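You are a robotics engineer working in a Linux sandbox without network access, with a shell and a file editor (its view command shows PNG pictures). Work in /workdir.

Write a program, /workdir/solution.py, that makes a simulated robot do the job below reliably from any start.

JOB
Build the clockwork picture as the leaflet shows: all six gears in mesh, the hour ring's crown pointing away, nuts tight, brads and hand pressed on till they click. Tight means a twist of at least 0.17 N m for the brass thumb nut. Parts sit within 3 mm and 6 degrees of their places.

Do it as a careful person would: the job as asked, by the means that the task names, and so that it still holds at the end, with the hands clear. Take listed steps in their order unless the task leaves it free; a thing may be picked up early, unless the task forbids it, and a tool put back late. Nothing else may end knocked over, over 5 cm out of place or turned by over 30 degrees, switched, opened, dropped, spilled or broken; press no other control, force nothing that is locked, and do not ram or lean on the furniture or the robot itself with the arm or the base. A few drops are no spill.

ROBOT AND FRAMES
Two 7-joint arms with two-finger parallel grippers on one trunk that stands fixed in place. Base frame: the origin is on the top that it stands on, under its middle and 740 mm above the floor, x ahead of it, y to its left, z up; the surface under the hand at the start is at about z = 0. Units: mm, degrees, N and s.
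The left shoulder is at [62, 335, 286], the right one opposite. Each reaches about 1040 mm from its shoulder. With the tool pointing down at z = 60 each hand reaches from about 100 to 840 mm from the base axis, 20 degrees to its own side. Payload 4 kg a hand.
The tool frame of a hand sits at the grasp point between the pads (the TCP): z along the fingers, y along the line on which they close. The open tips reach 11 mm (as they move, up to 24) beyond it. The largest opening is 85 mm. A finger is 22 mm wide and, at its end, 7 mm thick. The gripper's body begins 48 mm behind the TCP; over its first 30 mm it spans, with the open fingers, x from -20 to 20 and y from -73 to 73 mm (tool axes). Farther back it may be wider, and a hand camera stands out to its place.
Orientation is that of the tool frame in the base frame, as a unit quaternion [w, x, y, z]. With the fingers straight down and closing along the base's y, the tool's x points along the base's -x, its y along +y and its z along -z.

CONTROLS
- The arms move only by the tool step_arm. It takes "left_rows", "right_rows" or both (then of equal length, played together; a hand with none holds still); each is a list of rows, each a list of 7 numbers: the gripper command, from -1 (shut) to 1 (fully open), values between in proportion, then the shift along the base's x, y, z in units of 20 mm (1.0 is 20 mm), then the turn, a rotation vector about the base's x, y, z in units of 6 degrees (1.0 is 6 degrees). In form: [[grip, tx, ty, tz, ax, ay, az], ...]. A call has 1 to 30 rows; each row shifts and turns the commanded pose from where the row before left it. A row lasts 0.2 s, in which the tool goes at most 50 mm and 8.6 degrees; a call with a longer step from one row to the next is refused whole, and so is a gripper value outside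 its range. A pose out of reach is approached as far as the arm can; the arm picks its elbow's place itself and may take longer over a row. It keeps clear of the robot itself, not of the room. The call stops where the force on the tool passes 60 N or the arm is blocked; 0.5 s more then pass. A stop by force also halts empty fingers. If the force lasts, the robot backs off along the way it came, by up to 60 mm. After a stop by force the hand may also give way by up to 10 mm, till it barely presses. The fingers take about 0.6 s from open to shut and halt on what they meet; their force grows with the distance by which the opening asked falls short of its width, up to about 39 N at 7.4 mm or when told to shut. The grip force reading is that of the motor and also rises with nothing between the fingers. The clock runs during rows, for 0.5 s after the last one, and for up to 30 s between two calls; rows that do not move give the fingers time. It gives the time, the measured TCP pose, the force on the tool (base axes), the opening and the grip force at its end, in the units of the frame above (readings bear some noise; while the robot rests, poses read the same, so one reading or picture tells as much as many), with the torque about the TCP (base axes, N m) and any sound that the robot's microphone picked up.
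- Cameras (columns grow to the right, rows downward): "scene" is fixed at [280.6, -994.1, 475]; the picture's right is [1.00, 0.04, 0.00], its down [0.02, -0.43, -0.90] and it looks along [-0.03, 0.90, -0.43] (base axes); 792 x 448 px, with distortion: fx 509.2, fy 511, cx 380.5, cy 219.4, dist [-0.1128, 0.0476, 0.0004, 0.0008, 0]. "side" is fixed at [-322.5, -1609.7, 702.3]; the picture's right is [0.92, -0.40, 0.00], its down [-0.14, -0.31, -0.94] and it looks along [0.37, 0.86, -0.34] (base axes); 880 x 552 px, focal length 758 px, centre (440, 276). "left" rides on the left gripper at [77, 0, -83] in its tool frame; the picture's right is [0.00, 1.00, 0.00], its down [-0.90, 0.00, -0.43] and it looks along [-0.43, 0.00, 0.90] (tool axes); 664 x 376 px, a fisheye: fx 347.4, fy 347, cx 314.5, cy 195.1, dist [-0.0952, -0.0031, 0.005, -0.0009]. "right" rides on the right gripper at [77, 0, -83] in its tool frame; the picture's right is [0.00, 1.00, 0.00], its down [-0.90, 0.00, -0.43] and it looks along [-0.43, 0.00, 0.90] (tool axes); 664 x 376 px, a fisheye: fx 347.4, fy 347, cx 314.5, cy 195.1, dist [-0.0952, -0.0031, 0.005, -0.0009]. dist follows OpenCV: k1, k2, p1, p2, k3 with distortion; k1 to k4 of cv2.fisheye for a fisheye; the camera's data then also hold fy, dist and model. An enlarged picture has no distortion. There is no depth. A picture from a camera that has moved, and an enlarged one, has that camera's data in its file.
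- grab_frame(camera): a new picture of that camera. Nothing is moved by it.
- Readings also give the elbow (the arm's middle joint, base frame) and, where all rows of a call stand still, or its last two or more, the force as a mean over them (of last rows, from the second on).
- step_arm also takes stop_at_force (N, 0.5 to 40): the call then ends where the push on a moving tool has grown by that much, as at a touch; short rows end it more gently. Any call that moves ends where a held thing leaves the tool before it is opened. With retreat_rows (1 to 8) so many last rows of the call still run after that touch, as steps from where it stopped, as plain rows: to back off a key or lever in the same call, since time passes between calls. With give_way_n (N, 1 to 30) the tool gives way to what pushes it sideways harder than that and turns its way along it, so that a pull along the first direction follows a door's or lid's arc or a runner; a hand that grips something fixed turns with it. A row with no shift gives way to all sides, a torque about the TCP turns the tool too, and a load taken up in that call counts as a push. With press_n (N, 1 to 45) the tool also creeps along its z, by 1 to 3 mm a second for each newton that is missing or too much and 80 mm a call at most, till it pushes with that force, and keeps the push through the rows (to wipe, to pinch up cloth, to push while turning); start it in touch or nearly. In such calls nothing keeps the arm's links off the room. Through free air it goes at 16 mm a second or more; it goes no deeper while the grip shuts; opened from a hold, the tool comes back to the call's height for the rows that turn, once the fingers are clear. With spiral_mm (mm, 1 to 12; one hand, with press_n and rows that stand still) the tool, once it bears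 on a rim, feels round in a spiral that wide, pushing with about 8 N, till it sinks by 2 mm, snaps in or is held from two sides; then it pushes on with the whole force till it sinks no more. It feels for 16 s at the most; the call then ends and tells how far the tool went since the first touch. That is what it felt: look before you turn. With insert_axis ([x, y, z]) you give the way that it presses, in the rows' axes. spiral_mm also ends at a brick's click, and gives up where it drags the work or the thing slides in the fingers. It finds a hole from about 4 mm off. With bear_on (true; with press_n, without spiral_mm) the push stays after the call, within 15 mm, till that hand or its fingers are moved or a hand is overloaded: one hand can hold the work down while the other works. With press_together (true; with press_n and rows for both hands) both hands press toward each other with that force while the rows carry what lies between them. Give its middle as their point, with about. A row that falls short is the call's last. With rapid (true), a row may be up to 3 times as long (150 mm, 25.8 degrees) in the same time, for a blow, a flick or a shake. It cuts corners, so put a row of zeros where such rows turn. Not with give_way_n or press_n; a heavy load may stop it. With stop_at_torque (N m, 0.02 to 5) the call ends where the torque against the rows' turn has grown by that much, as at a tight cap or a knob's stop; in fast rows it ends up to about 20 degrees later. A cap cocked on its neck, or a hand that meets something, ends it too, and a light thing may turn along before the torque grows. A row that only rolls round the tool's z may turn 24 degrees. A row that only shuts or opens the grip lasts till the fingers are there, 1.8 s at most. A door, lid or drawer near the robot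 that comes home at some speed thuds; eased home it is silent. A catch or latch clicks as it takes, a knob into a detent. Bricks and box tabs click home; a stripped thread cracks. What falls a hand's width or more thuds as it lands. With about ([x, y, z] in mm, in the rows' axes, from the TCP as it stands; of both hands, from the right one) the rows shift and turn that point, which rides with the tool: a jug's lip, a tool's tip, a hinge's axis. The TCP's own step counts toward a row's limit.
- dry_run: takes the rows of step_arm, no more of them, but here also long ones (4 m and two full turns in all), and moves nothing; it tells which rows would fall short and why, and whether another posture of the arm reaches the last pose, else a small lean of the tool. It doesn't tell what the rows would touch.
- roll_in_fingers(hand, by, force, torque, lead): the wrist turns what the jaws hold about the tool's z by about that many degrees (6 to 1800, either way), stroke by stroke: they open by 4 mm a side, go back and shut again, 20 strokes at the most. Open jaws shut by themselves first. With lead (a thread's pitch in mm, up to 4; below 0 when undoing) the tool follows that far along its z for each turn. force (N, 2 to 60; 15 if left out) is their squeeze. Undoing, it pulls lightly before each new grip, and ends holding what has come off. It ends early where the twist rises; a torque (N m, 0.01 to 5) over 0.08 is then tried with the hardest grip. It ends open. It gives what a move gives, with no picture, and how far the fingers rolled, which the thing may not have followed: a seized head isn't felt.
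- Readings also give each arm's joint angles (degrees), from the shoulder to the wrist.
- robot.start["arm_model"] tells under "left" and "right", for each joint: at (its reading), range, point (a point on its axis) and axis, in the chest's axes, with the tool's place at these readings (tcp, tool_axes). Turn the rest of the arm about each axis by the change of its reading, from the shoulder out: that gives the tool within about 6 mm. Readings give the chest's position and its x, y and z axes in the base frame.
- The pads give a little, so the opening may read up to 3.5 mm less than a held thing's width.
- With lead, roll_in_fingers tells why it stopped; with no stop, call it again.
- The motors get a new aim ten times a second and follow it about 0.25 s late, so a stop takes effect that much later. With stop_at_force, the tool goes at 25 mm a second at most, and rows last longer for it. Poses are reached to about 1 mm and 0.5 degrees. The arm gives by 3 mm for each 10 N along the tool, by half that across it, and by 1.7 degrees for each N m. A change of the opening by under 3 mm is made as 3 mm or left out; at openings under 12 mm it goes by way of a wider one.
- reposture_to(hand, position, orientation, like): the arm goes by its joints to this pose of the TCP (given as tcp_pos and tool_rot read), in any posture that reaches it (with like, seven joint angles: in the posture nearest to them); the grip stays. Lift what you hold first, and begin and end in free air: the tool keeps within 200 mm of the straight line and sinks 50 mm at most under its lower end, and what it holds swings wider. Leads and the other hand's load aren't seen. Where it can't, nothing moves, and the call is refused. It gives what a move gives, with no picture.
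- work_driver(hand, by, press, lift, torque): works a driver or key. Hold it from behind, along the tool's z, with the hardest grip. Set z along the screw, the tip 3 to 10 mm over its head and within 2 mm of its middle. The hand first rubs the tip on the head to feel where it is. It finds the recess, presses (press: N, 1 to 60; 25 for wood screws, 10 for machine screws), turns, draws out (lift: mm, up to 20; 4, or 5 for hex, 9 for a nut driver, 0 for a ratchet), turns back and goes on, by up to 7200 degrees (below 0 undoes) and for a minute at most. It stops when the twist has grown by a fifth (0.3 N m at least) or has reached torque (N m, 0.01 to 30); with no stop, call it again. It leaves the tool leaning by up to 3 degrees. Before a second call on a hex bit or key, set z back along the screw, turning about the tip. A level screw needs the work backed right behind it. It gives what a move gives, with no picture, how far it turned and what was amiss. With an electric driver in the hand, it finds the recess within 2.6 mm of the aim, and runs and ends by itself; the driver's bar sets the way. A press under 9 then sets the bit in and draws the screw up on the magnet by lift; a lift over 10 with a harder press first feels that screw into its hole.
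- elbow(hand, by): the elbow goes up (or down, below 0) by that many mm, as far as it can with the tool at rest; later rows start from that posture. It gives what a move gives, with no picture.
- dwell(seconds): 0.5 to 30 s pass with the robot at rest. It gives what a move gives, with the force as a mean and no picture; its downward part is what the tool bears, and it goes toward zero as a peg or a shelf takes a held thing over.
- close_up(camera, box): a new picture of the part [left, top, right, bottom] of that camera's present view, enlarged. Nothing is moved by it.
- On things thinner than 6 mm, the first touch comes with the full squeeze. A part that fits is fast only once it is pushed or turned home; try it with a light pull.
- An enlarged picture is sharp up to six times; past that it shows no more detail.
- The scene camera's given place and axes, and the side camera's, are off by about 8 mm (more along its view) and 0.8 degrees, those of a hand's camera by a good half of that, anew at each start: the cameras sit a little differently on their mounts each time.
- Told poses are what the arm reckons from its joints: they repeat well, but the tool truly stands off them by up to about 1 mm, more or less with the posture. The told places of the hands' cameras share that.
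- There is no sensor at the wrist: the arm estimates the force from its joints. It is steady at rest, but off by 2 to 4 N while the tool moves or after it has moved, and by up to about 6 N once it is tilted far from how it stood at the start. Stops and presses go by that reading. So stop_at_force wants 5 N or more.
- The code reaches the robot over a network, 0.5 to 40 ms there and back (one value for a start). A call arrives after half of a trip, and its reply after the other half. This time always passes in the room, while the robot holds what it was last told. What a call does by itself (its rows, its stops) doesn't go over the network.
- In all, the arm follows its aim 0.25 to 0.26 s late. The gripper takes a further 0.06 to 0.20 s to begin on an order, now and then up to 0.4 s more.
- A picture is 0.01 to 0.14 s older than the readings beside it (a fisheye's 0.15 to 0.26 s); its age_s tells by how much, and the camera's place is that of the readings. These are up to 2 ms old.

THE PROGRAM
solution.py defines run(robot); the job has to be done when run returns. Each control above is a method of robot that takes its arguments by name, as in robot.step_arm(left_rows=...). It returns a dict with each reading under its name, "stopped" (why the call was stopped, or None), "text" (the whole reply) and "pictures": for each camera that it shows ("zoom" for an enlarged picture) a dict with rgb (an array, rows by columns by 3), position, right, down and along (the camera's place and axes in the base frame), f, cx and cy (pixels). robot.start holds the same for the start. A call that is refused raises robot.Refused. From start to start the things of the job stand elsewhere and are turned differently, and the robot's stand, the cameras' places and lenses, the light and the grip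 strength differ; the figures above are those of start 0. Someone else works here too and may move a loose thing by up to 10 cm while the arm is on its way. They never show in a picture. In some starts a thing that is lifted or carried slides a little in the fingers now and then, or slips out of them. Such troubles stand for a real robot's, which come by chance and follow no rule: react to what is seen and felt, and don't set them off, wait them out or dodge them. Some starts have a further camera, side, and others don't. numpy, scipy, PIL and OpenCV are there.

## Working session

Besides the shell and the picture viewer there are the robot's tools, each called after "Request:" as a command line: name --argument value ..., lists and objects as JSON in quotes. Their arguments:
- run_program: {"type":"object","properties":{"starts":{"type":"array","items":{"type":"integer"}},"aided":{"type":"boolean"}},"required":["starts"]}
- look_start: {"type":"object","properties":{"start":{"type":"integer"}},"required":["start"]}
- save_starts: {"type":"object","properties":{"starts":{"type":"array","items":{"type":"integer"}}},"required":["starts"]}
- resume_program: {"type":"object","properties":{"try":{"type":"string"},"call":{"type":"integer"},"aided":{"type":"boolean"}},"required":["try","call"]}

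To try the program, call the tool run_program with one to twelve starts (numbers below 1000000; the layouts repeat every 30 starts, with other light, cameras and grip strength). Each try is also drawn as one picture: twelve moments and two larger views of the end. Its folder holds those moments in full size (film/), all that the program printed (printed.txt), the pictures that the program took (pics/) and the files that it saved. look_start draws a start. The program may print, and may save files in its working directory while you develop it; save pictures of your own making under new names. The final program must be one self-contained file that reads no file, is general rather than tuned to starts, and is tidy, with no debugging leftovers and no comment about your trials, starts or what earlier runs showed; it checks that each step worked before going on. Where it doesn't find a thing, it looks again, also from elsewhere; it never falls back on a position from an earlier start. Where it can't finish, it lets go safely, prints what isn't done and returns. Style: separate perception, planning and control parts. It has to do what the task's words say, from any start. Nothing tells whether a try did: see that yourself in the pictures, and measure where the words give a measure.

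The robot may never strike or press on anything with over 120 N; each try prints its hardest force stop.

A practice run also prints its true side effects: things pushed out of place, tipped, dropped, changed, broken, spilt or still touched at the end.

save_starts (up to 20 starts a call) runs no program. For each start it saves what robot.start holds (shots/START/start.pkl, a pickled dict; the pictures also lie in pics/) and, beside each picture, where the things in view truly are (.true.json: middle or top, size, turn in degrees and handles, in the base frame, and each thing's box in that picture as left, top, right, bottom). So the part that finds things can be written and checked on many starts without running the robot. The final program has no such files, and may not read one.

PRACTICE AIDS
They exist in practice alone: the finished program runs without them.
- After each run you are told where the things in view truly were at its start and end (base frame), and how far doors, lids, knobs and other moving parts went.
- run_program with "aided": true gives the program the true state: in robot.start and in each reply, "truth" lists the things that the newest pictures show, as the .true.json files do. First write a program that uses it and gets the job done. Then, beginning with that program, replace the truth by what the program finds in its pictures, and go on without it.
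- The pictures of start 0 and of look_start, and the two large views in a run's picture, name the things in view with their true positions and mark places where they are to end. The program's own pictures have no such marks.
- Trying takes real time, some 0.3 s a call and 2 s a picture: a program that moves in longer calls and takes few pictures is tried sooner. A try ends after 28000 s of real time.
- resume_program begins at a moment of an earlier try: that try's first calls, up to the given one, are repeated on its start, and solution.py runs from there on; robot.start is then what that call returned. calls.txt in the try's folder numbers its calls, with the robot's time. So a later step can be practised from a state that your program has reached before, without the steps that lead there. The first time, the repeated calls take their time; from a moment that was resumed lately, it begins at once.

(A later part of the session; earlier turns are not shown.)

View /workdir/pics/m.png

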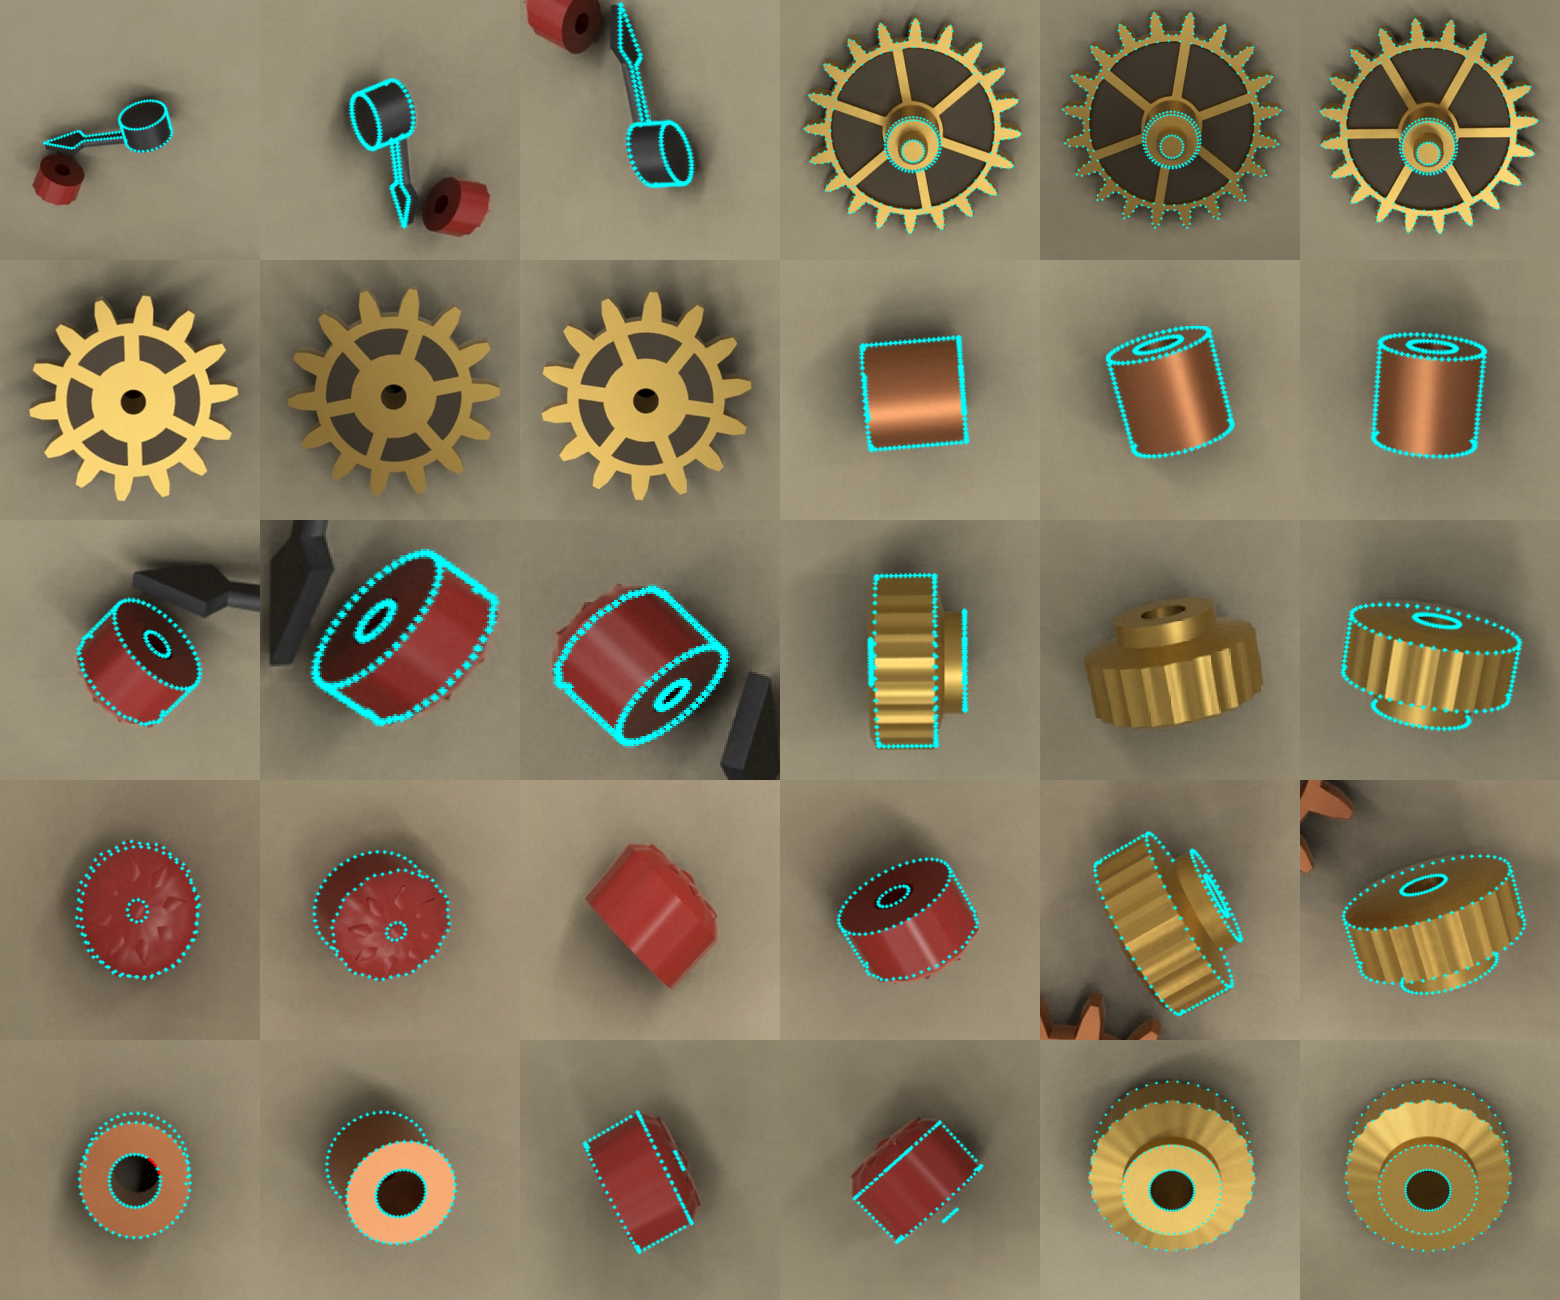

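```bash
cd /workdir; wc -l src/*.py dev/*.py; cat src/a_geometry.py src/b_kit.py
```

```text
   117 src/a_geometry.py
   176 src/b_kit.py
   277 src/c_view.py
   155 src/d_scene.py
    72 src/e_reach.py
   263 src/f_plan.py
   157 src/g_control.py
   415 src/h_job.py
    26 dev/ba0.py
    35 dev/ba1.py
    20 dev/ba2.py
    11 dev/build.py
    28 dev/leaf.py
    63 dev/lib0.py
    42 dev/meas.py
    28 dev/meas2.py
    12 dev/meas3.py
    22 dev/meas4.py
    14 dev/mont.py
     6 dev/off.py
     6 dev/sub.py
    13 dev/t1.py
    27 dev/t2.py
    20 dev/t3.py
    17 dev/t3b.py
    13 dev/t4.py
    16 dev/t5.py
    13 dev/t6.py
    34 dev/tl.py
    60 dev/wrap.py
  2158 total
"""Builds the clockwork picture: gears, brads, spacers, hour ring, thumb nuts and hand, in the leaflet's order.

Parts of this file: geometry, the kit, perception, planning, control, the job.
Lengths are in mm and angles in degrees; a pose is a 4 x 4 matrix.
"""
import copy
import functools
import itertools
from dataclasses import dataclass, field

import cv2
import numpy as np
from numpy.lib.stride_tricks import sliding_window_view
from scipy.optimize import least_squares
from scipy.spatial.transform import Rotation

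# ======================================================================== geometry

UP = np.array([0.0, 0.0, 1.0])


def turn(vector):
    """Rotation matrix of a rotation vector."""
    return cv2.Rodrigues(np.radians(np.asarray(vector, float)))[0]


def turn_vector(rotation):
    return Rotation.from_matrix(rotation).as_rotvec(degrees=True)


def pose_of(position, rotation=np.eye(3)):
    pose = np.eye(4)
    pose[:3, :3], pose[:3, 3] = rotation, position
    return pose


def upright(position, yaw=0.0):
    return pose_of(position, turn(UP * yaw))


def moved(pose, shift):
    return pose_of(pose[:3, 3] + shift, pose[:3, :3])


def at_height(pose, height):
    return moved(pose, UP * (height - pose[2, 3]))


def nudged(pose, change):
    """The pose shifted and turned along its own axes by six numbers."""
    return pose @ pose_of(change[:3], turn(change[3:]))


def apply(pose, points):
    return np.asarray(points, float) @ pose[:3, :3].T + pose[:3, 3]


def inverse(pose):
    return pose_of(-pose[:3, :3].T @ pose[:3, 3], pose[:3, :3].T)


def difference(start, goal):
    """The shift and the turn that lead from one pose to another."""
    return goal[:3, 3] - start[:3, 3], turn_vector(goal[:3, :3] @ start[:3, :3].T)


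def gap(start, goal):
    """How far two poses lie apart; a degree counts as a mm."""
    return max(np.linalg.norm(part) for part in difference(start, goal))


def bearing(vector):
    return float(np.degrees(np.arctan2(vector[1], vector[0])))


def heading(angle):
    return np.array([np.cos(np.radians(angle)), np.sin(np.radians(angle)), 0.0])


def yaw_of(pose):
    return bearing(pose[:, 0])


def lean_of(pose):
    return float(np.degrees(np.arccos(np.clip(pose[2, 2], -1, 1))))


def overturned(pose):
    return lean_of(pose) > 25


def aslant(pose):
    """Whether the z axis points neither up nor down."""
    return 10 < lean_of(pose) < 170


def spun(pose, point, angle):
    """The pose turned about the upright line through this point."""
    return upright(point, angle) @ moved(pose, -point)


def wrap(angle, period=360.0):
    return (angle + period / 2) % period - period / 2


def apart(a, b):
    """Level distance between two points."""
    return float(np.hypot(a[0] - b[0], a[1] - b[1]))


def box_points(xs, ys, zs):
    return np.array(list(itertools.product(xs, ys, zs)), float)


def drum_points(centre, radius, bottom, top):
    return np.array([heading(angle) * radius + [*centre[:2], z] for angle in range(0, 360, 30) for z in (bottom, top)])


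# ======================================================================== the kit

RIM, TOP, UNDER = 0.0, 1.0, -1.0  # an edge shows from all sides, or only from above or below


def circle(radius, z, kind=RIM, centre=(0, 0), count=48, span=(0, 360)):
    """Edge samples, one a row: point, outward normal, kind."""
    normals = np.array([heading(a) for a in span[0] + (np.arange(count) + 0.5) * (span[1] - span[0]) / count])
    return np.c_[normals * radius + [*centre, z], normals, np.full(count, kind)]


def outline(corners, z, kind=RIM, spacing=1.6):
    """Edge samples along a line of corners that runs anticlockwise."""
    rows = []
    for a, b in zip(np.array(corners[:-1], float), np.array(corners[1:], float)):
        length = np.linalg.norm(b - a)
        count = max(1, round(length / spacing))
        normal = np.array([b[1] - a[1], a[0] - b[0]]) / length
        rows += [[*(a + (b - a) * (k + 0.5) / count), z, *normal, 0, kind] for k in range(count)]
    return np.array(rows)


def mirrored(half):
    return [(x, -y) for x, y in half] + [(x, y) for x, y in half[::-1] if y]


def repeated(sector, count):
    """The corners of one sector, repeated all the way round."""
    corners = [(turn(UP * 360 * k / count) @ [x, y, 0])[:2] for k in range(count) for x, y in sector]
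    return corners + corners[:1]


@dataclass(eq=False)
class Shape:
    """A kind of part in its own frame, whose origin is the middle of its underside."""
    name: str
    colour: str
    swatch: tuple       # radius and height of a circle that shows its colour
    radius: float
    height: float
    period: float       # the turn after which it looks the same; 0 if it is round
    face: float         # the height of its most telling edges
    edges: np.ndarray
    posts: list         # upright cylinders (x, y, radius, top) that together cover it
    grip_width: float
    grip_height: float  # how far above its underside the fingertips end
    drums: tuple = ()   # solid cylinders (radius, bottom, top) round its axis; the first is its waist
    tumbles: tuple = ()  # the lean, and the roll round its axis, of each way in which it may lie after a fall

    @property
    def waist(self):
        return UP * (np.mean(self.drums[0][1:]) if self.drums else 0)

    def lying(self, point, rotation):
        """Its pose when it is turned like this and lies on a level surface, its waist over this point of it."""
        hull = np.vstack([self.edges[:, :3], UP * 0, UP * self.height])
        return pose_of(point - np.r_[rotation[:2] @ self.waist, (hull @ rotation[2]).min()], rotation)

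    def attitudes(self, fallen):
        return [np.eye(3)] + [turn([0, lean, 0]) @ turn(UP * roll) for lean, roll in self.tumbles if fallen]


def gear(name, colour, teeth, arbor=False):
    pitch = 1.5 * teeth
    root, hub, height = pitch - 3.75, 22.0 if arbor else 14.0, 28.0 if arbor else 14.0
    rim = repeated(mirrored([(root - 0.05, 1.92), (pitch, 1.4), (pitch + 2.42, 0.62)]), teeth)
    edges = [circle(7.3, hub, TOP), circle(8.0, hub - 0.7), circle(2.4, 0, UNDER, count=32)]
    edges.append(circle(3.1, height, TOP, count=24) if arbor else circle(2.85, hub, TOP, count=32))
    for z, kind in ((5.9, TOP), (0.1, UNDER)):
        edges += [outline(rim, z, kind, spacing=2.2)] + [circle(root - 1.7, z, kind)] * (teeth > 10)
    return Shape(name, colour, swatch=(5.8, hub), radius=pitch + 2.5, height=height, period=360 / teeth, face=5.9,
                 edges=np.vstack(edges), posts=[(0, 0, pitch + 2.5, 6.0), (0, 0, 8.0, height)], grip_width=16.0,
                 grip_height=7.5, drums=((pitch + 2.2, 0, 6), (8.0, 6, hub - 0.7), (4.0, hub, height - 0.5)),
                 tumbles=((180, 0), (142, 0) if arbor else (90, 180 / teeth)))


def hour_ring():
    """The crown lies on the x axis."""
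    edges = [circle(radius, 5.0, count=30, span=(start + 14, start + 166))
             for radius in (44.85, 42.25) for start in (0, 180)]
    edges += [circle(radius, 5.0, count=56) for radius in (29.0, 31.7)]
    edges += [circle(3.8, 5.0, centre=(x, 0), count=20) for x in (-53, 53)]
    edges += [circle(9.8, 5.0, centre=(-53, 0), count=26, span=(60, 300))]
    edges += [circle(9.8, 5.0, centre=(53, 0), count=7, span=span) for span in ((50, 120), (240, 310))]
    edges += [outline(mirrored([(61.0, 6.7), (73.7, 11.0), (69.2, 4.7), (75.8, 0)]), 5.0, spacing=1.2)]
    posts = [(0, 0, 45.0, 5.0), (-53, 0, 10.0, 5.0), (53, 0, 10.0, 5.0), (66, 0, 13.0, 5.0)]
    return Shape("hour ring", "ivory", swatch=(43.5, 5.0), radius=76.0, height=5.0, period=360, face=5.0,
                 edges=np.vstack(edges), posts=posts, grip_width=19.6, grip_height=0.7)


def enamel_brad():
    rosette = repeated([(8.25, 0), (7.53, 2.02)], 12)
    edges = [outline(rosette, 8.2, spacing=1.0), circle(8.0, 0), circle(1.3, 10.4, TOP, count=12),
             circle(2.2, 0, UNDER, count=20)]
    return Shape("enamel brad", "red", swatch=(4.0, 9.5), radius=8.3, height=11.0, period=30, face=8.2,
                 edges=np.vstack(edges), posts=[(0, 0, 8.3, 11.0)], grip_width=16.0, grip_height=2.0,
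                 drums=((8.0, 0, 8.2),), tumbles=((90, 0), (180, 0)))


def spacer():
    edges = [circle(7.5, 14.0), circle(7.5, 0), circle(3.45, 14.0, TOP, count=40), circle(3.45, 0, UNDER, count=40)]
    return Shape("copper spacer", "copper", swatch=(5.5, 14.0), radius=7.5, height=14.0, period=0, face=14.0,
                 edges=np.vstack(edges), posts=[(0, 0, 7.5, 14.0)], grip_width=15.0, grip_height=3.5,
                 drums=((7.5, 0, 14),), tumbles=((90, 0),))


def thumb_nut():
    knurl = repeated([(12.82, 0), (12.1, 1.59)], 24)
    edges = [outline(knurl, 12.95), outline(knurl, 4.4), circle(7.3, 0), circle(3.34, 14.0, TOP),
             circle(3.34, 0, UNDER)]
    return Shape("brass thumb nut", "brass", swatch=(7.0, 14.0), radius=12.8, height=14.0, period=15, face=13.0,
                 edges=np.vstack(edges), posts=[(0, 0, 12.8, 14.0)], grip_width=25.0, grip_height=3.5,
                 drums=((12.5, 4.4, 12.95), (7.3, 0, 4.4)), tumbles=((90, 0), (180, 0), (39, 0)))


def clock_hand():
    """The pointer lies on the x axis."""
    pointer = mirrored([(8.5, 1.6), (22.7, 1.25), (25.5, 5.0), (37.5, 0)])
    edges = [circle(8.0, 9.0), circle(8.0, 0, count=32), outline(pointer, 2.0, TOP, spacing=1.2),
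             outline(pointer, 0, UNDER, spacing=1.2)]
    return Shape("clock hand", "black", swatch=(4.0, 10.5), radius=38.0, height=11.0, period=360, face=9.0,
                 edges=np.vstack(edges), posts=[(0, 0, 8.0, 11.0), (16, 0, 8.0, 2.0), (30, 0, 8.0, 2.0)],
                 grip_width=16.0, grip_height=2.5, drums=((8.0, 0, 9),),
                 tumbles=((90, 83), (90, -83), (90, 180), (180, 0), (166, 0)))


GEARS = [gear("largest brass gear", "brass", 20, arbor=True), gear("large pewter gear", "pewter", 18),
         gear("smallest copper gear", "copper", 10), gear("medium brass gear", "brass", 14),
         gear("small pewter gear", "pewter", 12), gear("broad copper gear", "copper", 16)]
BRAD, SPACER, RING, NUT, HAND = enamel_brad(), spacer(), hour_ring(), thumb_nut(), clock_hand()
KIT = {**{shape: 1 for shape in GEARS}, BRAD: 5, SPACER: 2, RING: 1, NUT: 2, HAND: 1}
LUG = 53.0  # from the ring's middle to its holes
BATTEN_TOP = 9.0  # the ring comes on two battens
BATTENS = box_points((-24, 24), range(-40, 41, 8), (0,))

# Colours as log ratios to the table's: red to green, blue to green, and green itself.
COLOURS = {"brass": (0.12, -0.45, 0.0), "pewter": (-0.05, 0.12, 0.25), "copper": (0.36, -0.24, -0.25),
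           "red": (0.8, 0.1, -0.7), "ivory": (-0.03, 0.06, 0.35), "black": (-0.05, 0.16, -1.0)}
COLOUR_SPREAD = (0.17, 0.12, 0.42)

# The board's frame lies in the middle of its face: x away from the robot, y to the left.
BOARD_TOP = 18.0
BOARD_HALF = np.array([80.0, 130.0])
BOARD_BLOCKS = [(*BOARD_HALF, BOARD_TOP), (91.0, 61.0, 10.0), (41.0, 141.0, 10.0)]  # half sizes and tops, with its cleats
PINS = [(0.0, 72.0), (12.04, 15.37), (-23.1, -9.24), (-32.65, -44.88), (5.3, -57.21), (31.71, -91.02)]
STUDS = [(53.0, 72.0), (-53.0, 72.0)]
RIVETS = box_points((-72, 72), [y for y in range(-120, 121, 20) if y not in (60, 80)], (0,))


@dataclass(eq=False)
class Place:
    """Where a part belongs on the board."""
    shape: Shape
    point: tuple
    seat: float   # the height of its underside when it is home
    mouth: float  # the height of the top of what it goes onto
    rest: float = 2.0   # how far above its seat it may stop when it is slipped on
    fast: bool = False  # whether it ends fixed to the board


STEPS = ([Place(shape, pin, 20.0, 39.0 if shape is GEARS[0] else 41.0) for shape, pin in zip(GEARS, PINS)]
         + [Place(BRAD, pin, 34.5, 41.0, rest=4.0, fast=True) for pin in PINS[1:]]
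         + [Place(SPACER, stud, 18.0, 50.0) for stud in STUDS]
         + [Place(RING, PINS[0], 32.0, 50.0)]
         + [Place(NUT, stud, 37.0, 50.0, rest=9.0, fast=True) for stud in STUDS]
         + [Place(HAND, PINS[0], 42.0, 48.0, rest=4.0, fast=True)])
GEAR_THICKNESS = 6.0
THREAD_PITCH = 1.0
NUT_TORQUE, NUT_PROOF = 0.3, 0.22  # N m; both lie well above what is asked, as the wrist's reading scatters

# The leaflet's frame lies under the middle of its lower edge. Its teal patches are counted from its top left corner.
LEAFLET_WIDTH, LEAFLET_LENGTH, LEAFLET_LEAN, EASEL_DEPTH = 408.0, 295.0, 32.0, 200.0
LEAFLET_PATCHES = [(14, 80, 63, 103), (95, 399, 60, 115), (9, 145, 148, 199), (170, 237, 150, 185),
                   (248, 315, 150, 185), (326, 393, 150, 185), (14, 80, 235, 270), (95, 165, 240, 283),
                   (172, 272, 218, 272), (286, 393, 216, 280)]
```

```bash
cd /workdir; cat src/c_view.py
```

```text
# ======================================================================== perception


class View:
    """A picture from a hand's camera, and where that camera was."""

    def __init__(self, picture, mount):
        axes = np.array([picture["right"], picture["down"], picture["along"]], float).T
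        self.told = pose_of(picture["position"], Rotation.from_matrix(axes).as_matrix())
        self.pose = self.told @ mount
        self.focal = np.array([picture["f"], picture.get("fy", picture["f"])], float)
        self.centre = np.array([picture["cx"], picture["cy"]], float) - 0.5
        self.fisheye = picture["dist"] if picture.get("model") == "fisheye" else None
        self.rgb = np.asarray(picture["rgb"])
        lit = cv2.blur(self.rgb.max(axis=2), (3, 3)) > 6
        self.usable = cv2.erode(lit.astype(np.uint8), np.ones((5, 5), np.uint8), borderValue=0)
        level = max(np.median(self.rgb[lit]), 30.0) if lit.any() else 30.0
        self.tone = np.sqrt(self.rgb.astype(np.float32) / np.float32(level)) * 100

    def at(self, pose):
        """The same lens in another place."""
        other = copy.copy(self)
        other.pose = pose
        return other

    @property
    def eye(self):
        return self.pose[:3, 3]

    def project(self, points):
        local = (np.asarray(points, float) - self.eye) @ self.pose[:3, :3]
        if self.fisheye is None:
            return local[..., :2] / np.maximum(local[..., 2:], 1e-3) * self.focal + self.centre
        off = np.linalg.norm(local[..., :2], axis=-1, keepdims=True) + 1e-9
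        angle = np.arctan2(off, local[..., 2:])
        bent = angle * (1 + sum(k * np.minimum(angle, 1.3) ** (2 * i + 2) for i, k in enumerate(self.fisheye)))
        return local[..., :2] / off * bent * self.focal + self.centre

    def scale(self, point):
        """Pixels to the mm at this point."""
        return self.focal[0] / np.linalg.norm(np.asarray(point) - self.eye)

    def sample(self, image, pixels):
        grid = np.clip(pixels, -9, 9999).astype(np.float32)
        grid = grid if grid.ndim == 3 else grid[None]
        values = cv2.remap(image, grid[..., 0], grid[..., 1], cv2.INTER_LINEAR)
        return values if pixels.ndim == 3 else values[0]

    def sees(self, pixels):
        return self.sample(self.usable, pixels) > 0

    def plane(self, pose, half, step):
        """Pixels of a grid in the pose's xy plane, x along its columns and y along its rows."""
        xs, ys = (np.arange(-round(h / step), round(h / step) + 1) * step for h in np.broadcast_to(half, 2))
        grid = np.stack([*np.meshgrid(xs, ys), np.zeros((len(ys), len(xs)))], axis=-1)
        return self.project(apply(pose, grid))

    def hide(self, corners):
        """Leaves out the part of the picture that the convex body with these corners covers."""
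        shares = np.linspace(0, 1, 5)[:, None, None, None]
        points = (corners[None, :, None] * shares + corners[None, None] * (1 - shares)).reshape(-1, 3)
        points = points[(points - self.eye) @ self.pose[:3, 2] > 5]
        if len(points) > 2:
            pixels = np.clip(self.project(points), -9999, 9999).round().astype(np.int32)
            cv2.fillConvexPoly(self.usable, cv2.convexHull(pixels), 0)


def tip_reach(opening):
    """How far the fingertips stand beyond the TCP."""
    return float(np.interp(opening, [0, 16, 30, 50, 70, 85], [24.0, 24.4, 23.7, 21.1, 16.2, 11.0]))


def finger_bodies(opening):
    """Convex bodies in the tool frame that cover the fingers and the palm."""
    tip, gap = tip_reach(opening), opening / 2 - 0.4
    bodies = [box_points((-22, 22), (-42, 42), (-50, -90)), box_points((-12, 12), (-12, 12), (-30, -60))]
    for side in (-1, 1):
        pad = box_points((-11.6, 11.6), (side * gap, side * (gap + 8.6)), (tip + 0.5, tip - 39))
        back = box_points((-8, 8), (side * gap, side * (gap + 16)), (tip - 5, tip - 39))
        links = np.vstack([box_points((-16, 16), (side * (gap + 3), side * (gap + 33)), (tip - 38,)),
                           box_points((-21, 21), (side * 4, side * 74), (-62,))])
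        bodies += [pad, back, links]
    return bodies


def visible_edges(shape, pose, view):
    """Points and tangents, in the shape's frame, of those of its edges that it does not itself hide."""
    eye = apply(inverse(pose), view.eye)
    points, tangents, kinds = shape.edges[:, :3], np.cross(UP, shape.edges[:, 3:6]), shape.edges[:, 6]
    rays = (eye - points) / np.linalg.norm(eye - points, axis=1, keepdims=True)
    shown = kinds * rays[:, 2] > -0.1
    way = points + rays * np.geomspace(1, 32, 12)[:, None, None]
    off, height = np.hypot(way[..., 0], way[..., 1]), way[..., 2]
    for radius, bottom, top in shape.drums:
        shown &= ~((off < radius - 0.5) & (height > bottom + 0.2) & (height < top - 0.2)).any(axis=0)
    if not shape.drums or np.hypot(*eye[:2]) < 1.3 * abs(eye[2]):
        return points[shown], tangents[shown]
    radius, bottom, top = shape.drums[0]
    graze = np.degrees(np.arccos(min(radius / np.hypot(*eye[:2]), 1)))
    flanks = [heading(bearing(eye) + side * graze) * radius + UP * z
              for side in (-1, 1) for z in np.arange(bottom + 0.8, top - 0.5, 0.7)]
    return np.vstack([points[shown], flanks]), np.vstack([tangents[shown], [UP] * len(flanks)])


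def edge_field(view, pose, half, step):
    """The picture's edges on a plane, as vectors of twice their angle and of length up to 1, and what is in view."""
    pixels = view.plane(pose, half, step)
    blur = max(0.5 * step * view.scale(pose[:3, 3]), 0.6)
    flat = cv2.GaussianBlur(view.sample(cv2.GaussianBlur(view.tone, (0, 0), blur), pixels), (0, 0), 0.7)
    gx, gy = cv2.Sobel(flat, cv2.CV_32F, 1, 0) / 8, cv2.Sobel(flat, cv2.CV_32F, 0, 1) / 8
    xx, yy, xy = (gx * gx).sum(axis=2), (gy * gy).sum(axis=2), (gx * gy).sum(axis=2)
    seen = cv2.erode(view.sees(pixels).astype(np.uint8), np.ones((3, 3), np.uint8))
    return np.array([(xx - yy) / (xx + yy + 9), 2 * xy / (xx + yy + 9), np.ones_like(xx)], np.float32) * seen


def match(view, shape, guess, reach, spin=180.0):
    """Slides and spins the shape on the level to where its edges suit the picture best."""
    step = float(np.clip(shape.radius / 45, 0.35, 0.7))
    centre = apply(guess, shape.waist if overturned(guess) else UP * shape.face)
    eye = view.eye - centre
    size = int((shape.radius + 18 + reach) / step) + 6
    picture = edge_field(view, pose_of(centre), size * step, step)

    def posed(angle, middle):
        return moved(spun(guess, centre, angle), [*middle * step, 0])

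    def flatten(pose, points):
        points = apply(pose, points) - centre
        return eye[:2] + (points[:, :2] - eye[:2]) * (eye[2] / (eye[2] - points[:, 2:]))

    def slide(angle, middle, span):
        pose = posed(angle, middle)
        points, tangents = visible_edges(shape, pose, view)
        flat = flatten(pose, points)
        along = flatten(pose, points + 0.1 * tangents) - flat
        doubled = 2 * np.arctan2(along[:, 0], -along[:, 1])
        cells = np.clip(np.round(flat / step).astype(int) + size - span, 0, 2 * (size - span))
        windows = sliding_window_view(picture, (2 * span + 1,) * 2, axis=(1, 2))[:, cells[:, 1], cells[:, 0]]
        scores = sum(np.tensordot(wave(doubled).astype(np.float32), part, 1)
                     for wave, part in zip((np.cos, np.sin), windows))
        _, score, _, cell = cv2.minMaxLoc(scores / np.maximum(windows[2].sum(axis=0), 0.4 * len(points)))
        return score, angle, middle + np.array(cell) - span

    spin = spin if aslant(guess) else min(spin, shape.period / 2)
    pace = np.degrees(1.5 * step / shape.radius)
    angles = np.linspace(-spin, spin, 1 + 2 * int(spin / pace + 0.5)) if spin > pace else [0.0]
    few = angles[::1 + len(angles) // (36 if aslant(guess) else 7)]
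    middle = max((slide(angle, np.zeros(2), int(reach / step)) for angle in few), key=lambda one: one[0])[2]
    return posed(*max((slide(angle, middle, 4) for angle in angles), key=lambda one: one[0])[1:])


def find_edges(view, shape, pose, reach):
    """For each visible sample the likeliest edge across it: points, pixels, normals, and which samples are in view."""
    own, tangents = visible_edges(shape, pose, view)
    pixels = view.project(apply(pose, own))
    along = view.project(apply(pose, own + 0.05 * tangents)) - pixels
    normals = along[:, ::-1] * [1, -1] / (np.linalg.norm(along, axis=1, keepdims=True) + 1e-12)
    scale = view.scale(pose[:3, 3])
    blur, width = max(0.7, 0.07 * scale), max(reach * scale, 1.5)
    offsets = np.linspace(-width, width, 25)
    lines = pixels[:, None] + offsets[None, :, None] * normals[:, None]
    smooth = cv2.GaussianBlur(view.tone, (0, 0), blur)
    lead = normals[:, None] * blur
    strength = np.linalg.norm(view.sample(smooth, lines + lead) - view.sample(smooth, lines - lead), axis=2)
    before, here, after = strength[:, :-2], strength[:, 1:-1], strength[:, 2:]
    merit = here * (here >= before) * (here > after) * (1 - 0.7 * (offsets[1:-1] / width) ** 2)
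    peak = (np.arange(len(own)), merit.argmax(axis=1))
    fine = 0.5 * (before[peak] - after[peak]) / np.minimum(before[peak] - 2 * here[peak] + after[peak], -1e-6)
    found = pixels + normals * (offsets[1:-1][peak[1]] + fine * (offsets[1] - offsets[0]))[:, None]
    seen = view.sees(lines[:, ::12]).all(axis=1)
    good = seen & (merit[peak] > 2.5)
    return own[good], found[good], normals[good], seen


@dataclass
class Fit:
    pose: np.ndarray
    support: int = 0      # how many samples lie on an edge
    quality: float = 0.0  # their share of the samples in view
    extent: float = 0.0   # their share of the samples that face the camera

    @property
    def good(self):
        return self.quality > 0.6 and self.extent > 0.3


def refine(view, shape, start, prior, slack, pivot=None):
    """Fits all six freedoms to the edges; slack tells how far each may lie from the prior, in the pivot's frame."""
    def posed(change):
        return nudged(pivot, change) @ inverse(pivot) @ prior

    def misses(change):
        return ((view.project(apply(posed(change), points)) - pixels) * normals).sum(axis=1) / scale

    pivot = prior if pivot is None else pivot
    change = np.ravel(difference(np.eye(4), inverse(pivot) @ start @ inverse(prior) @ pivot))
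    scale = view.scale(start[:3, 3])
    noise, stiffness = max(0.12, 0.35 / scale), 1 / np.square(slack)
    for reach in (1.0, 0.6, 0.35, 0.3):
        points, pixels, normals, seen = find_edges(view, shape, posed(change), reach)
        if len(points) < 8:
            return Fit(start)
        for _ in range(4):
            miss = misses(change)
            slopes = np.stack([(misses(change + 0.01 * unit) - miss) / 0.01 for unit in np.eye(6)], axis=1)
            weights = 1 / (1 + (miss / max(noise, reach / 3)) ** 2) / (3 * noise) ** 2
            change = change - np.linalg.solve(slopes.T @ (slopes * weights[:, None]) + np.diag(stiffness),
                                              slopes.T @ (weights * miss) + stiffness * change)
    support = (np.abs(misses(change)) < 1.7 * noise).sum()
    return Fit(posed(change), support, support / seen.sum(), support / len(seen))


def measure_resting(view, shape, guess, reach):
    """Fits a part that lies as the guess does; one that has fallen may lie a little otherwise."""
    found = match(view, shape, guess, reach)
    settled = lean_of(guess) < 2 and guess[2, 3] < BATTEN_TOP + 3
    slack = (2, 2, 0.2, 0.2, 0.2, 5) if settled else (2, 2, 0.5, 4, 4, 8)
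    return refine(view, shape, found, found, slack, pose_of(apply(found, shape.waist)))


def measure_held(view, shape, guess, pinch, slack):
    """Fits a part in the fingers, allowing more than the slack if it has slid or swung."""
    fit = refine(view, shape, match(view, shape, guess, 8, 15), guess, slack, pinch)
    if fit.quality > 0.68 and np.linalg.norm(difference(guess, fit.pose)[0]) < 1.6:
        return fit
    for sunk, swing in itertools.product((0, 2.5, 5), (0, -4, 4) if shape is RING else (0,)):
        slid = moved(nudged(pinch, [0, 0, 0, 0, swing, 0]) @ inverse(pinch) @ guess, -UP * sunk)
        other = refine(view, shape, match(view, shape, slid, 8, 15), slid, (6, 1, 4, 1, 6, 8), pinch)
        fit = max(fit, other, key=lambda one: one.extent)
    return fit


def measure_on_pin(view, shape, seat, travel):
    """Fits a part that sits in this seat or hangs up to travel above it."""
    best = Fit(seat)
    for height in np.arange(0, travel + 3, 5.0):
        guess = moved(seat, UP * height)
        fit = refine(view, shape, match(view, shape, guess, 5, 25), guess, (0.6, 0.6, 4, 2, 2, 30))
        best = max(best, fit, key=lambda one: one.extent)
        if best.quality > 0.7 and best.good and abs(best.pose[2, 3] - guess[2, 3]) < 2.5:
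            break
    return best


def has_colour(view, shape, pose):
    """Whether the part differs from the table round it as its kind should."""
    middle = apply(pose, shape.waist)
    swatch = apply(pose, circle(*shape.swatch)[:, :3])
    if overturned(pose):
        swatch = circle(3.5, 0)[:, :3] + middle if aslant(pose) else apply(pose, circle(5.5, 0)[:, :3])
    table = circle(shape.radius + 9, 0, centre=middle[:2])[:, :3]
    own, around = (np.median(view.sample(view.rgb, view.project(points)), axis=0) + 4 for points in (swatch, table))
    red, green, blue = np.log(own / around)
    return np.linalg.norm((np.array([red - green, blue - green, green]) - COLOURS[shape.colour]) / COLOUR_SPREAD) < 2


def locate(view, shape, points, reach, fallen):
    """The best fit of this kind of part lying near any of these points; None if none will do."""
    fits = [measure_resting(view, shape, shape.lying(point, attitude), reach)
            for point in points for attitude in shape.attitudes(fallen)]
    best = max(fits, key=lambda fit: fit.quality * fit.extent)
    trace("      fits", shape.name, [(round(lean_of(fit.pose)), int(fit.support), round(fit.quality, 2), round(fit.extent, 2)) for fit in fits]) if fallen else None
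    return best if best.good and best.extent > 0.5 else None


def identify(view, middle, radius, lost=None):
    """The kind and pose of the part in this spot of the table, or None; the lost kind may lie any way up."""
    best = (0.0, None)
    for shape in KIT:
        if (0.4 if shape is lost else 0.55) * shape.radius - 2 < radius < 1.4 * shape.radius + 14:
            points = [np.r_[middle[:2], height] for height in ((BATTEN_TOP, 0.0) if shape is RING else (0.0,))]
            reach = 8 + 0.45 * shape.radius + 0.6 * max(radius - shape.radius, 0)
            fit = locate(view, shape, points, reach, shape is lost)
            if fit and fit.quality * fit.support > best[0] and has_colour(view, shape, fit.pose):
                best = (fit.quality * fit.support, (shape, fit.pose))
    return best[1]
```

```bash
cd /workdir; cat src/d_scene.py src/e_reach.py
```

```text
def tealness(view, blur):
    red, green, _ = cv2.split(cv2.GaussianBlur(view.rgb.astype(np.float32), (0, 0), blur))
    return (green - red) / (green + red + 10)


def teal_share(view, full):
    """From 0 for what is as teal as the table to 1 for what is more so by full."""
    teal = tealness(view, 1.0)
    return np.clip((teal - np.median(teal[view.usable > 0]) - 0.03) / full, 0, 1).astype(np.float32)


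def rough_board(views):
    """The board's pose to within a centimetre, from its teal face; None if it is not in view."""
    step, margin, best = 4.0, 4, (0.55, None)
    inside = np.ones((2 * int(BOARD_HALF[1] / step) + 1, 2 * int(BOARD_HALF[0] / step) + 1), np.float32)
    pattern = np.pad(inside, margin, constant_values=-1) / inside.size
    shares = [teal_share(view, 0.2) for view in views]
    for yaw in range(-45, 46, 2):
        frame = upright([350, 0, BOARD_TOP], yaw)
        total, count = 0, 1e-3
        for view, share in zip(views, shares):
            pixels = view.plane(frame, (360, 520), step)
            total, count = total + view.sample(share, pixels) * view.sees(pixels), count + view.sees(pixels)
        scores = cv2.matchTemplate((total / count).astype(np.float32), pattern, cv2.TM_CCORR)
        _, score, _, cell = cv2.minMaxLoc(scores)
        if score > best[0]:
            best = (score, frame @ upright([*(np.array(cell) - (np.array(scores.shape[::-1]) - 1) / 2) * step, 0]))
    return best[1]


def find_dots(view, board, margin):
    """Small copper dots on the board's face, as points in the board's frame."""
    step = 0.35
    pixels = view.plane(board, BOARD_HALF + margin, step)
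    flat = cv2.GaussianBlur(-view.sample(tealness(view, 0.6), pixels), (0, 0), 0.5 / step)
    ring = cv2.circle(np.zeros((21, 21), np.uint8), (10, 10), 9, 1)
    lift = (flat - cv2.dilate(flat, ring)) * cv2.erode(view.sees(pixels).astype(np.uint8), ring)
    peaks = (lift > 0.05) & (flat == cv2.dilate(flat, np.ones((9, 9), np.uint8)))
    dots = []
    for row, column in np.argwhere(peaks[8:-8, 8:-8]) + 8:
        patch = flat[row - 8:row + 9, column - 8:column + 9]
        moments = cv2.moments(np.clip(patch - flat[row, column] + 0.7 * lift[row, column], 0, 0.35 * lift[row, column]))
        cell = np.array([column, row]) - 8 + np.array([moments["m10"], moments["m01"]]) / moments["m00"]
        dots.append([*(cell - (np.array(flat.shape[::-1]) - 1) / 2) * step, 0])
    return np.array(dots).reshape(-1, 3)


def find_rivets(view, board, rough=False):
    """The rivets that show, as their points in the board's frame and their pixels."""
    reach = 30 if rough else 6
    dots = find_dots(view, board, reach)
    best = (0, [], [])
    for size, yaw in itertools.product(np.arange(0.93, 1.07, 0.01), range(-5, 6)) if rough else [(1, 0)]:
        offsets = (dots[None] - apply(upright(np.zeros(3), yaw), RIVETS * size)[:, None]).reshape(-1, 3)
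        pairs = np.flatnonzero(np.linalg.norm(offsets, axis=1) < reach)
        votes = np.clip(1 - (np.linalg.norm(offsets[pairs, None] - offsets[pairs], axis=2) / 2.5) ** 2, 0, 1)
        if len(pairs) and votes.sum(axis=1).max() > best[0]:
            best = (votes.sum(axis=1).max(), *np.divmod(pairs[votes[votes.sum(axis=1).argmax()] > 0], len(dots)))
    return RIVETS[best[1]], view.project(apply(board, dots[best[2]]))


def rivet_misses(view, board, points, pixels):
    """How far the seen rivets lie from those of this board pose, in tenths of a mm."""
    return 10 * (view.project(apply(board, points)) - pixels).ravel() / view.scale(board[:3, 3])


def fit_board(view, board):
    """The board's pose as this picture shows it, near the given one; None if too few rivets show."""
    points, pixels = find_rivets(view, board)
    if len(points) < 3:
        return None
    slack = np.array([1.5, 1.5, 0.4, 0.12, 0.12, 0.5])
    fit = least_squares(lambda change: np.r_[rivet_misses(view, nudged(board, change), points, pixels), change / slack],
                        np.zeros(6), loss="soft_l1", f_scale=2.0)
    return nudged(board, fit.x)


def calibrate(sightings, board):
    """The camera's true seat on the hand and the board's pose, from rivets seen from several sides."""
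    def board_at(values):
        return nudged(board, [*values[6:8], 0, 0, 0, values[8]])

    def misses(values):
        seats = values[:6] + values[9:].reshape(-1, 6) * [0.3, 0.3, 0.3, 0.06, 0.06, 0.06]
        seen = [rivet_misses(view.at(nudged(view.told, seat)), board_at(values), points, pixels)
                for (view, points, pixels), seat in zip(sightings, seats)]
        return np.concatenate(seen + [values[9:], values[:6] / [8, 8, 8, 0.6, 0.6, 0.6]])

    values = least_squares(misses, np.zeros(9 + 6 * len(sightings))).x
    fit = least_squares(misses, values, loss="soft_l1", f_scale=2.0)
    return nudged(np.eye(4), fit.x[:6]), board_at(fit.x), float(np.sqrt(np.mean(np.minimum(fit.fun ** 2, 100)))) / 10


def find_leaflet(views):
    """The leaflet's pose, from the teal patches printed on it; None if it is not in view."""
    step = 6.0
    pattern = np.full((int(LEAFLET_LENGTH / step), int(LEAFLET_WIDTH / step) + 1), -1, np.float32)
    for left, right, top, bottom in np.round(np.array(LEAFLET_PATCHES) / step).astype(int):
        pattern[top:bottom, left:right] = 1
    slope = np.array([np.sin(np.radians(LEAFLET_LEAN)), 0, np.cos(np.radians(LEAFLET_LEAN))])
    face = pose_of(slope * LEAFLET_LENGTH / 2, np.c_[[0, -1, 0], -slope, np.cross([0, 1, 0], slope)])
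    shares = [teal_share(view, 0.06) for view in views]

    def slide(distance, yaw):
        frame, scores = upright(heading(yaw) * distance, yaw), 0
        for view, share in zip(views, shares):
            pixels = view.plane(frame @ face, (900, LEAFLET_LENGTH / 2), step)[:len(pattern)]
            scores += cv2.matchTemplate(view.sample(share, pixels) * view.sees(pixels), pattern, cv2.TM_CCORR)[0]
        side = ((len(scores) - 1) / 2 - scores.argmax()) * step
        return float(scores.max()) / (pattern > 0).sum(), distance, yaw, frame @ upright([0, side, 0])

    best = max((slide(distance, yaw) for distance in range(380, 660, 16) for yaw in range(-40, 41, 5)),
               key=lambda found: found[0])
    best = max((slide(best[1] + further, best[2] + yaw) for further in range(-12, 13, 3) for yaw in range(-4, 5)),
               key=lambda found: found[0])
    trace("leaflet", best[0])
    return best[3] if best[0] > 0.4 else None


def easel_corners(leaflet, margin):
    back, top = (LEAFLET_LENGTH + margin) * heading(90 - LEAFLET_LEAN)[:2]
    sides = (-LEAFLET_WIDTH / 2 - margin, LEAFLET_WIDTH / 2 + margin)
    return apply(leaflet, np.vstack([box_points((-margin, EASEL_DEPTH + margin), sides, (0,)),
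                                     box_points((back - margin, back + margin), sides, (top,))]))


def find_blobs(view):
    """Spots on the table that differ from it, as middle and radius, the nearest first."""
    step, frame = 2.0, upright([340, 0, 5])
    pixels = view.plane(frame, (420, 900), step)
    flat = view.sample(view.rgb, pixels)
    sharpness = np.minimum(*(np.linalg.norm(np.gradient(pixels, axis=axis), axis=2) for axis in (0, 1))) / step
    seen = view.sees(pixels) & (sharpness > 0.33)
    core = (slice(150, -150), slice(70, -90))
    if seen[core].sum() < 500:
        return []
    table = np.median(flat[core][seen[core]], axis=0)
    flat[~seen] = table
    colour = cv2.GaussianBlur(np.log(flat.astype(np.float32) + 8), (0, 0), 0.8)
    contrast = colour - np.log(cv2.medianBlur(flat, 61).astype(np.float32) + 8)
    odd = ((np.abs(contrast).max(axis=2) > 0.25) | (np.ptp(contrast, axis=2) > 0.14)) & seen
    odd = cv2.morphologyEx(odd.astype(np.uint8), cv2.MORPH_CLOSE, np.ones((3, 3), np.uint8))
    bare = (np.ptp(colour - np.log(table + 8), axis=2) < 0.12) & (odd == 0)
    blobs = []
    for contour in cv2.findContours(odd, cv2.RETR_EXTERNAL, cv2.CHAIN_APPROX_NONE)[0]:
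        cell, radius = cv2.minEnclosingCircle(contour)
        area = cv2.contourArea(cv2.convexHull(contour))
        if area * step ** 2 < 90 or radius * step > 95 or area < 0.55 * radius ** 2:
            continue
        around = (cv2.circle(np.zeros_like(odd), np.round(cell).astype(int), int(radius) + 5, 1, 3) > 0) & seen
        if bare[around].sum() > 0.65 * around.sum():
            middle = apply(frame, [*(np.array(cell) - (np.array(odd.shape[::-1]) - 1) / 2) * step, 0])
            blobs.append((middle, radius * step))
    return sorted(blobs, key=lambda blob: apart(blob[0], view.eye))

# ======================================================================== planning

UPPER_ARM, FOREARM = 421.0, 314.0
WRIST = 310.0                # from the TCP back to the wrist's centre
STRETCH = (247.0, 712.0)     # how near to and how far from its shoulder the wrist gets
TWIST_LIMIT = 152.0          # how far the last joint may turn from its middle
BEND = (10.0, 110.0)         # how little and how much the wrist may bend
DOWN = np.diag([-1.0, 1.0, -1.0])


def tool_axes(yaw, tilt=0.0):
    """Fingers down, the camera looking towards yaw, the wrist leaning by tilt to the camera's side."""
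    return turn(UP * yaw) @ DOWN @ turn([0, -tilt, 0])


class Reach:
    """One arm with its elbow up. A stance is the wrist's bearing, distance and height, the twist and the tilt."""

    def __init__(self, start, side):
        points = start["arm_model"][side]["point"]
        self.shoulder = np.array(start["chest position"]) + [points[0][0], points[0][1], points[1][2]]
        self.sign = 1.0 if side == "left" else -1.0

    def stance(self, pose):
        wrist = apply(pose, [0, 0, -WRIST]) - self.shoulder
        yaw = bearing(pose[:, 1]) - 90
        tilt = np.degrees(np.arctan2(pose[:3, 2] @ heading(yaw), -pose[2, 2]))
        return np.array([bearing(wrist), np.hypot(*wrist[:2]), wrist[2], wrap(yaw - bearing(wrist) - 180), tilt])

    def pose(self, stance):
        angle, distance, height, twist, tilt = stance
        axes = tool_axes(angle + 180 + twist, tilt)
        return pose_of(self.shoulder + heading(angle) * distance + UP * height + axes[:, 2] * WRIST, axes)

    def aloft(self, outwards, distance, height, twist=0.0):
        """An upright pose, its bearing and twist counted towards the arm's own side."""
        return self.pose([self.sign * outwards, distance, height + WRIST - self.shoulder[2], self.sign * twist, 0])

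    def above(self, point, twist, height):
        """An upright pose at this height from which the camera looks at the point."""
        yaw = bearing(point - self.shoulder) + 180 + self.sign * twist
        position = point + heading(yaw) * (55 - 0.25 * height) + UP * (height - point[2])
        stance = self.stance(pose_of(position, tool_axes(yaw)))
        stance[1] = np.clip(stance[1], 255, np.sqrt((STRETCH[1] - 10) ** 2 - stance[2] ** 2))
        stance[3] = np.clip(stance[3], 5 - TWIST_LIMIT, TWIST_LIMIT - 5)
        return self.pose(stance)

    def margin(self, pose):
        """How far the pose lies within reach, and the wrist from its stops; a degree counts as a mm."""
        angle, distance, height, _, _ = self.stance(pose)
        stretch = np.hypot(distance, height)
        droop = (np.arccos(np.clip((stretch ** 2 + FOREARM ** 2 - UPPER_ARM ** 2) / (2 * stretch * FOREARM), -1, 1))
                 - np.arctan2(height, distance))
        forearm = heading(angle) * np.cos(droop) - UP * np.sin(droop)
        hinge = np.cross(forearm, pose[:3, 2])
        bend = np.degrees(np.arccos(np.clip(forearm @ pose[:3, 2], -1, 1)))
        roll = bearing([hinge @ heading(angle + 90), hinge @ np.cross(forearm, heading(angle + 90))])
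        twist = bearing([-hinge @ pose[:3, 1], hinge @ pose[:3, 0]])
        return min(stretch - STRETCH[0], STRETCH[1] - stretch, distance - 170, 135 - abs(angle),
                   TWIST_LIMIT - abs(twist), 135 - abs(roll), 3 * (bend - BEND[0]), 3 * (BEND[1] - bend))

    def joints(self, pose):
        """Roughly the joint angles of this pose."""
        angle, _, _, twist, _ = self.stance(pose)
        return [-self.sign * angle, 15.0, 0.0, 95.0, 0.0, 70.0, -self.sign * twist]

    def sweep(self, start, goal):
        """Poses that swing round the shoulder from start to goal."""
        first, last = self.stance(start), self.stance(goal)
        count = 1 + int(max(np.abs(last - first) * [0.5, 0.04, 0.04, 0.2, 0.3]))
        return [self.pose(first + (last - first) * k / count) for k in range(1, count)] + [goal]
```

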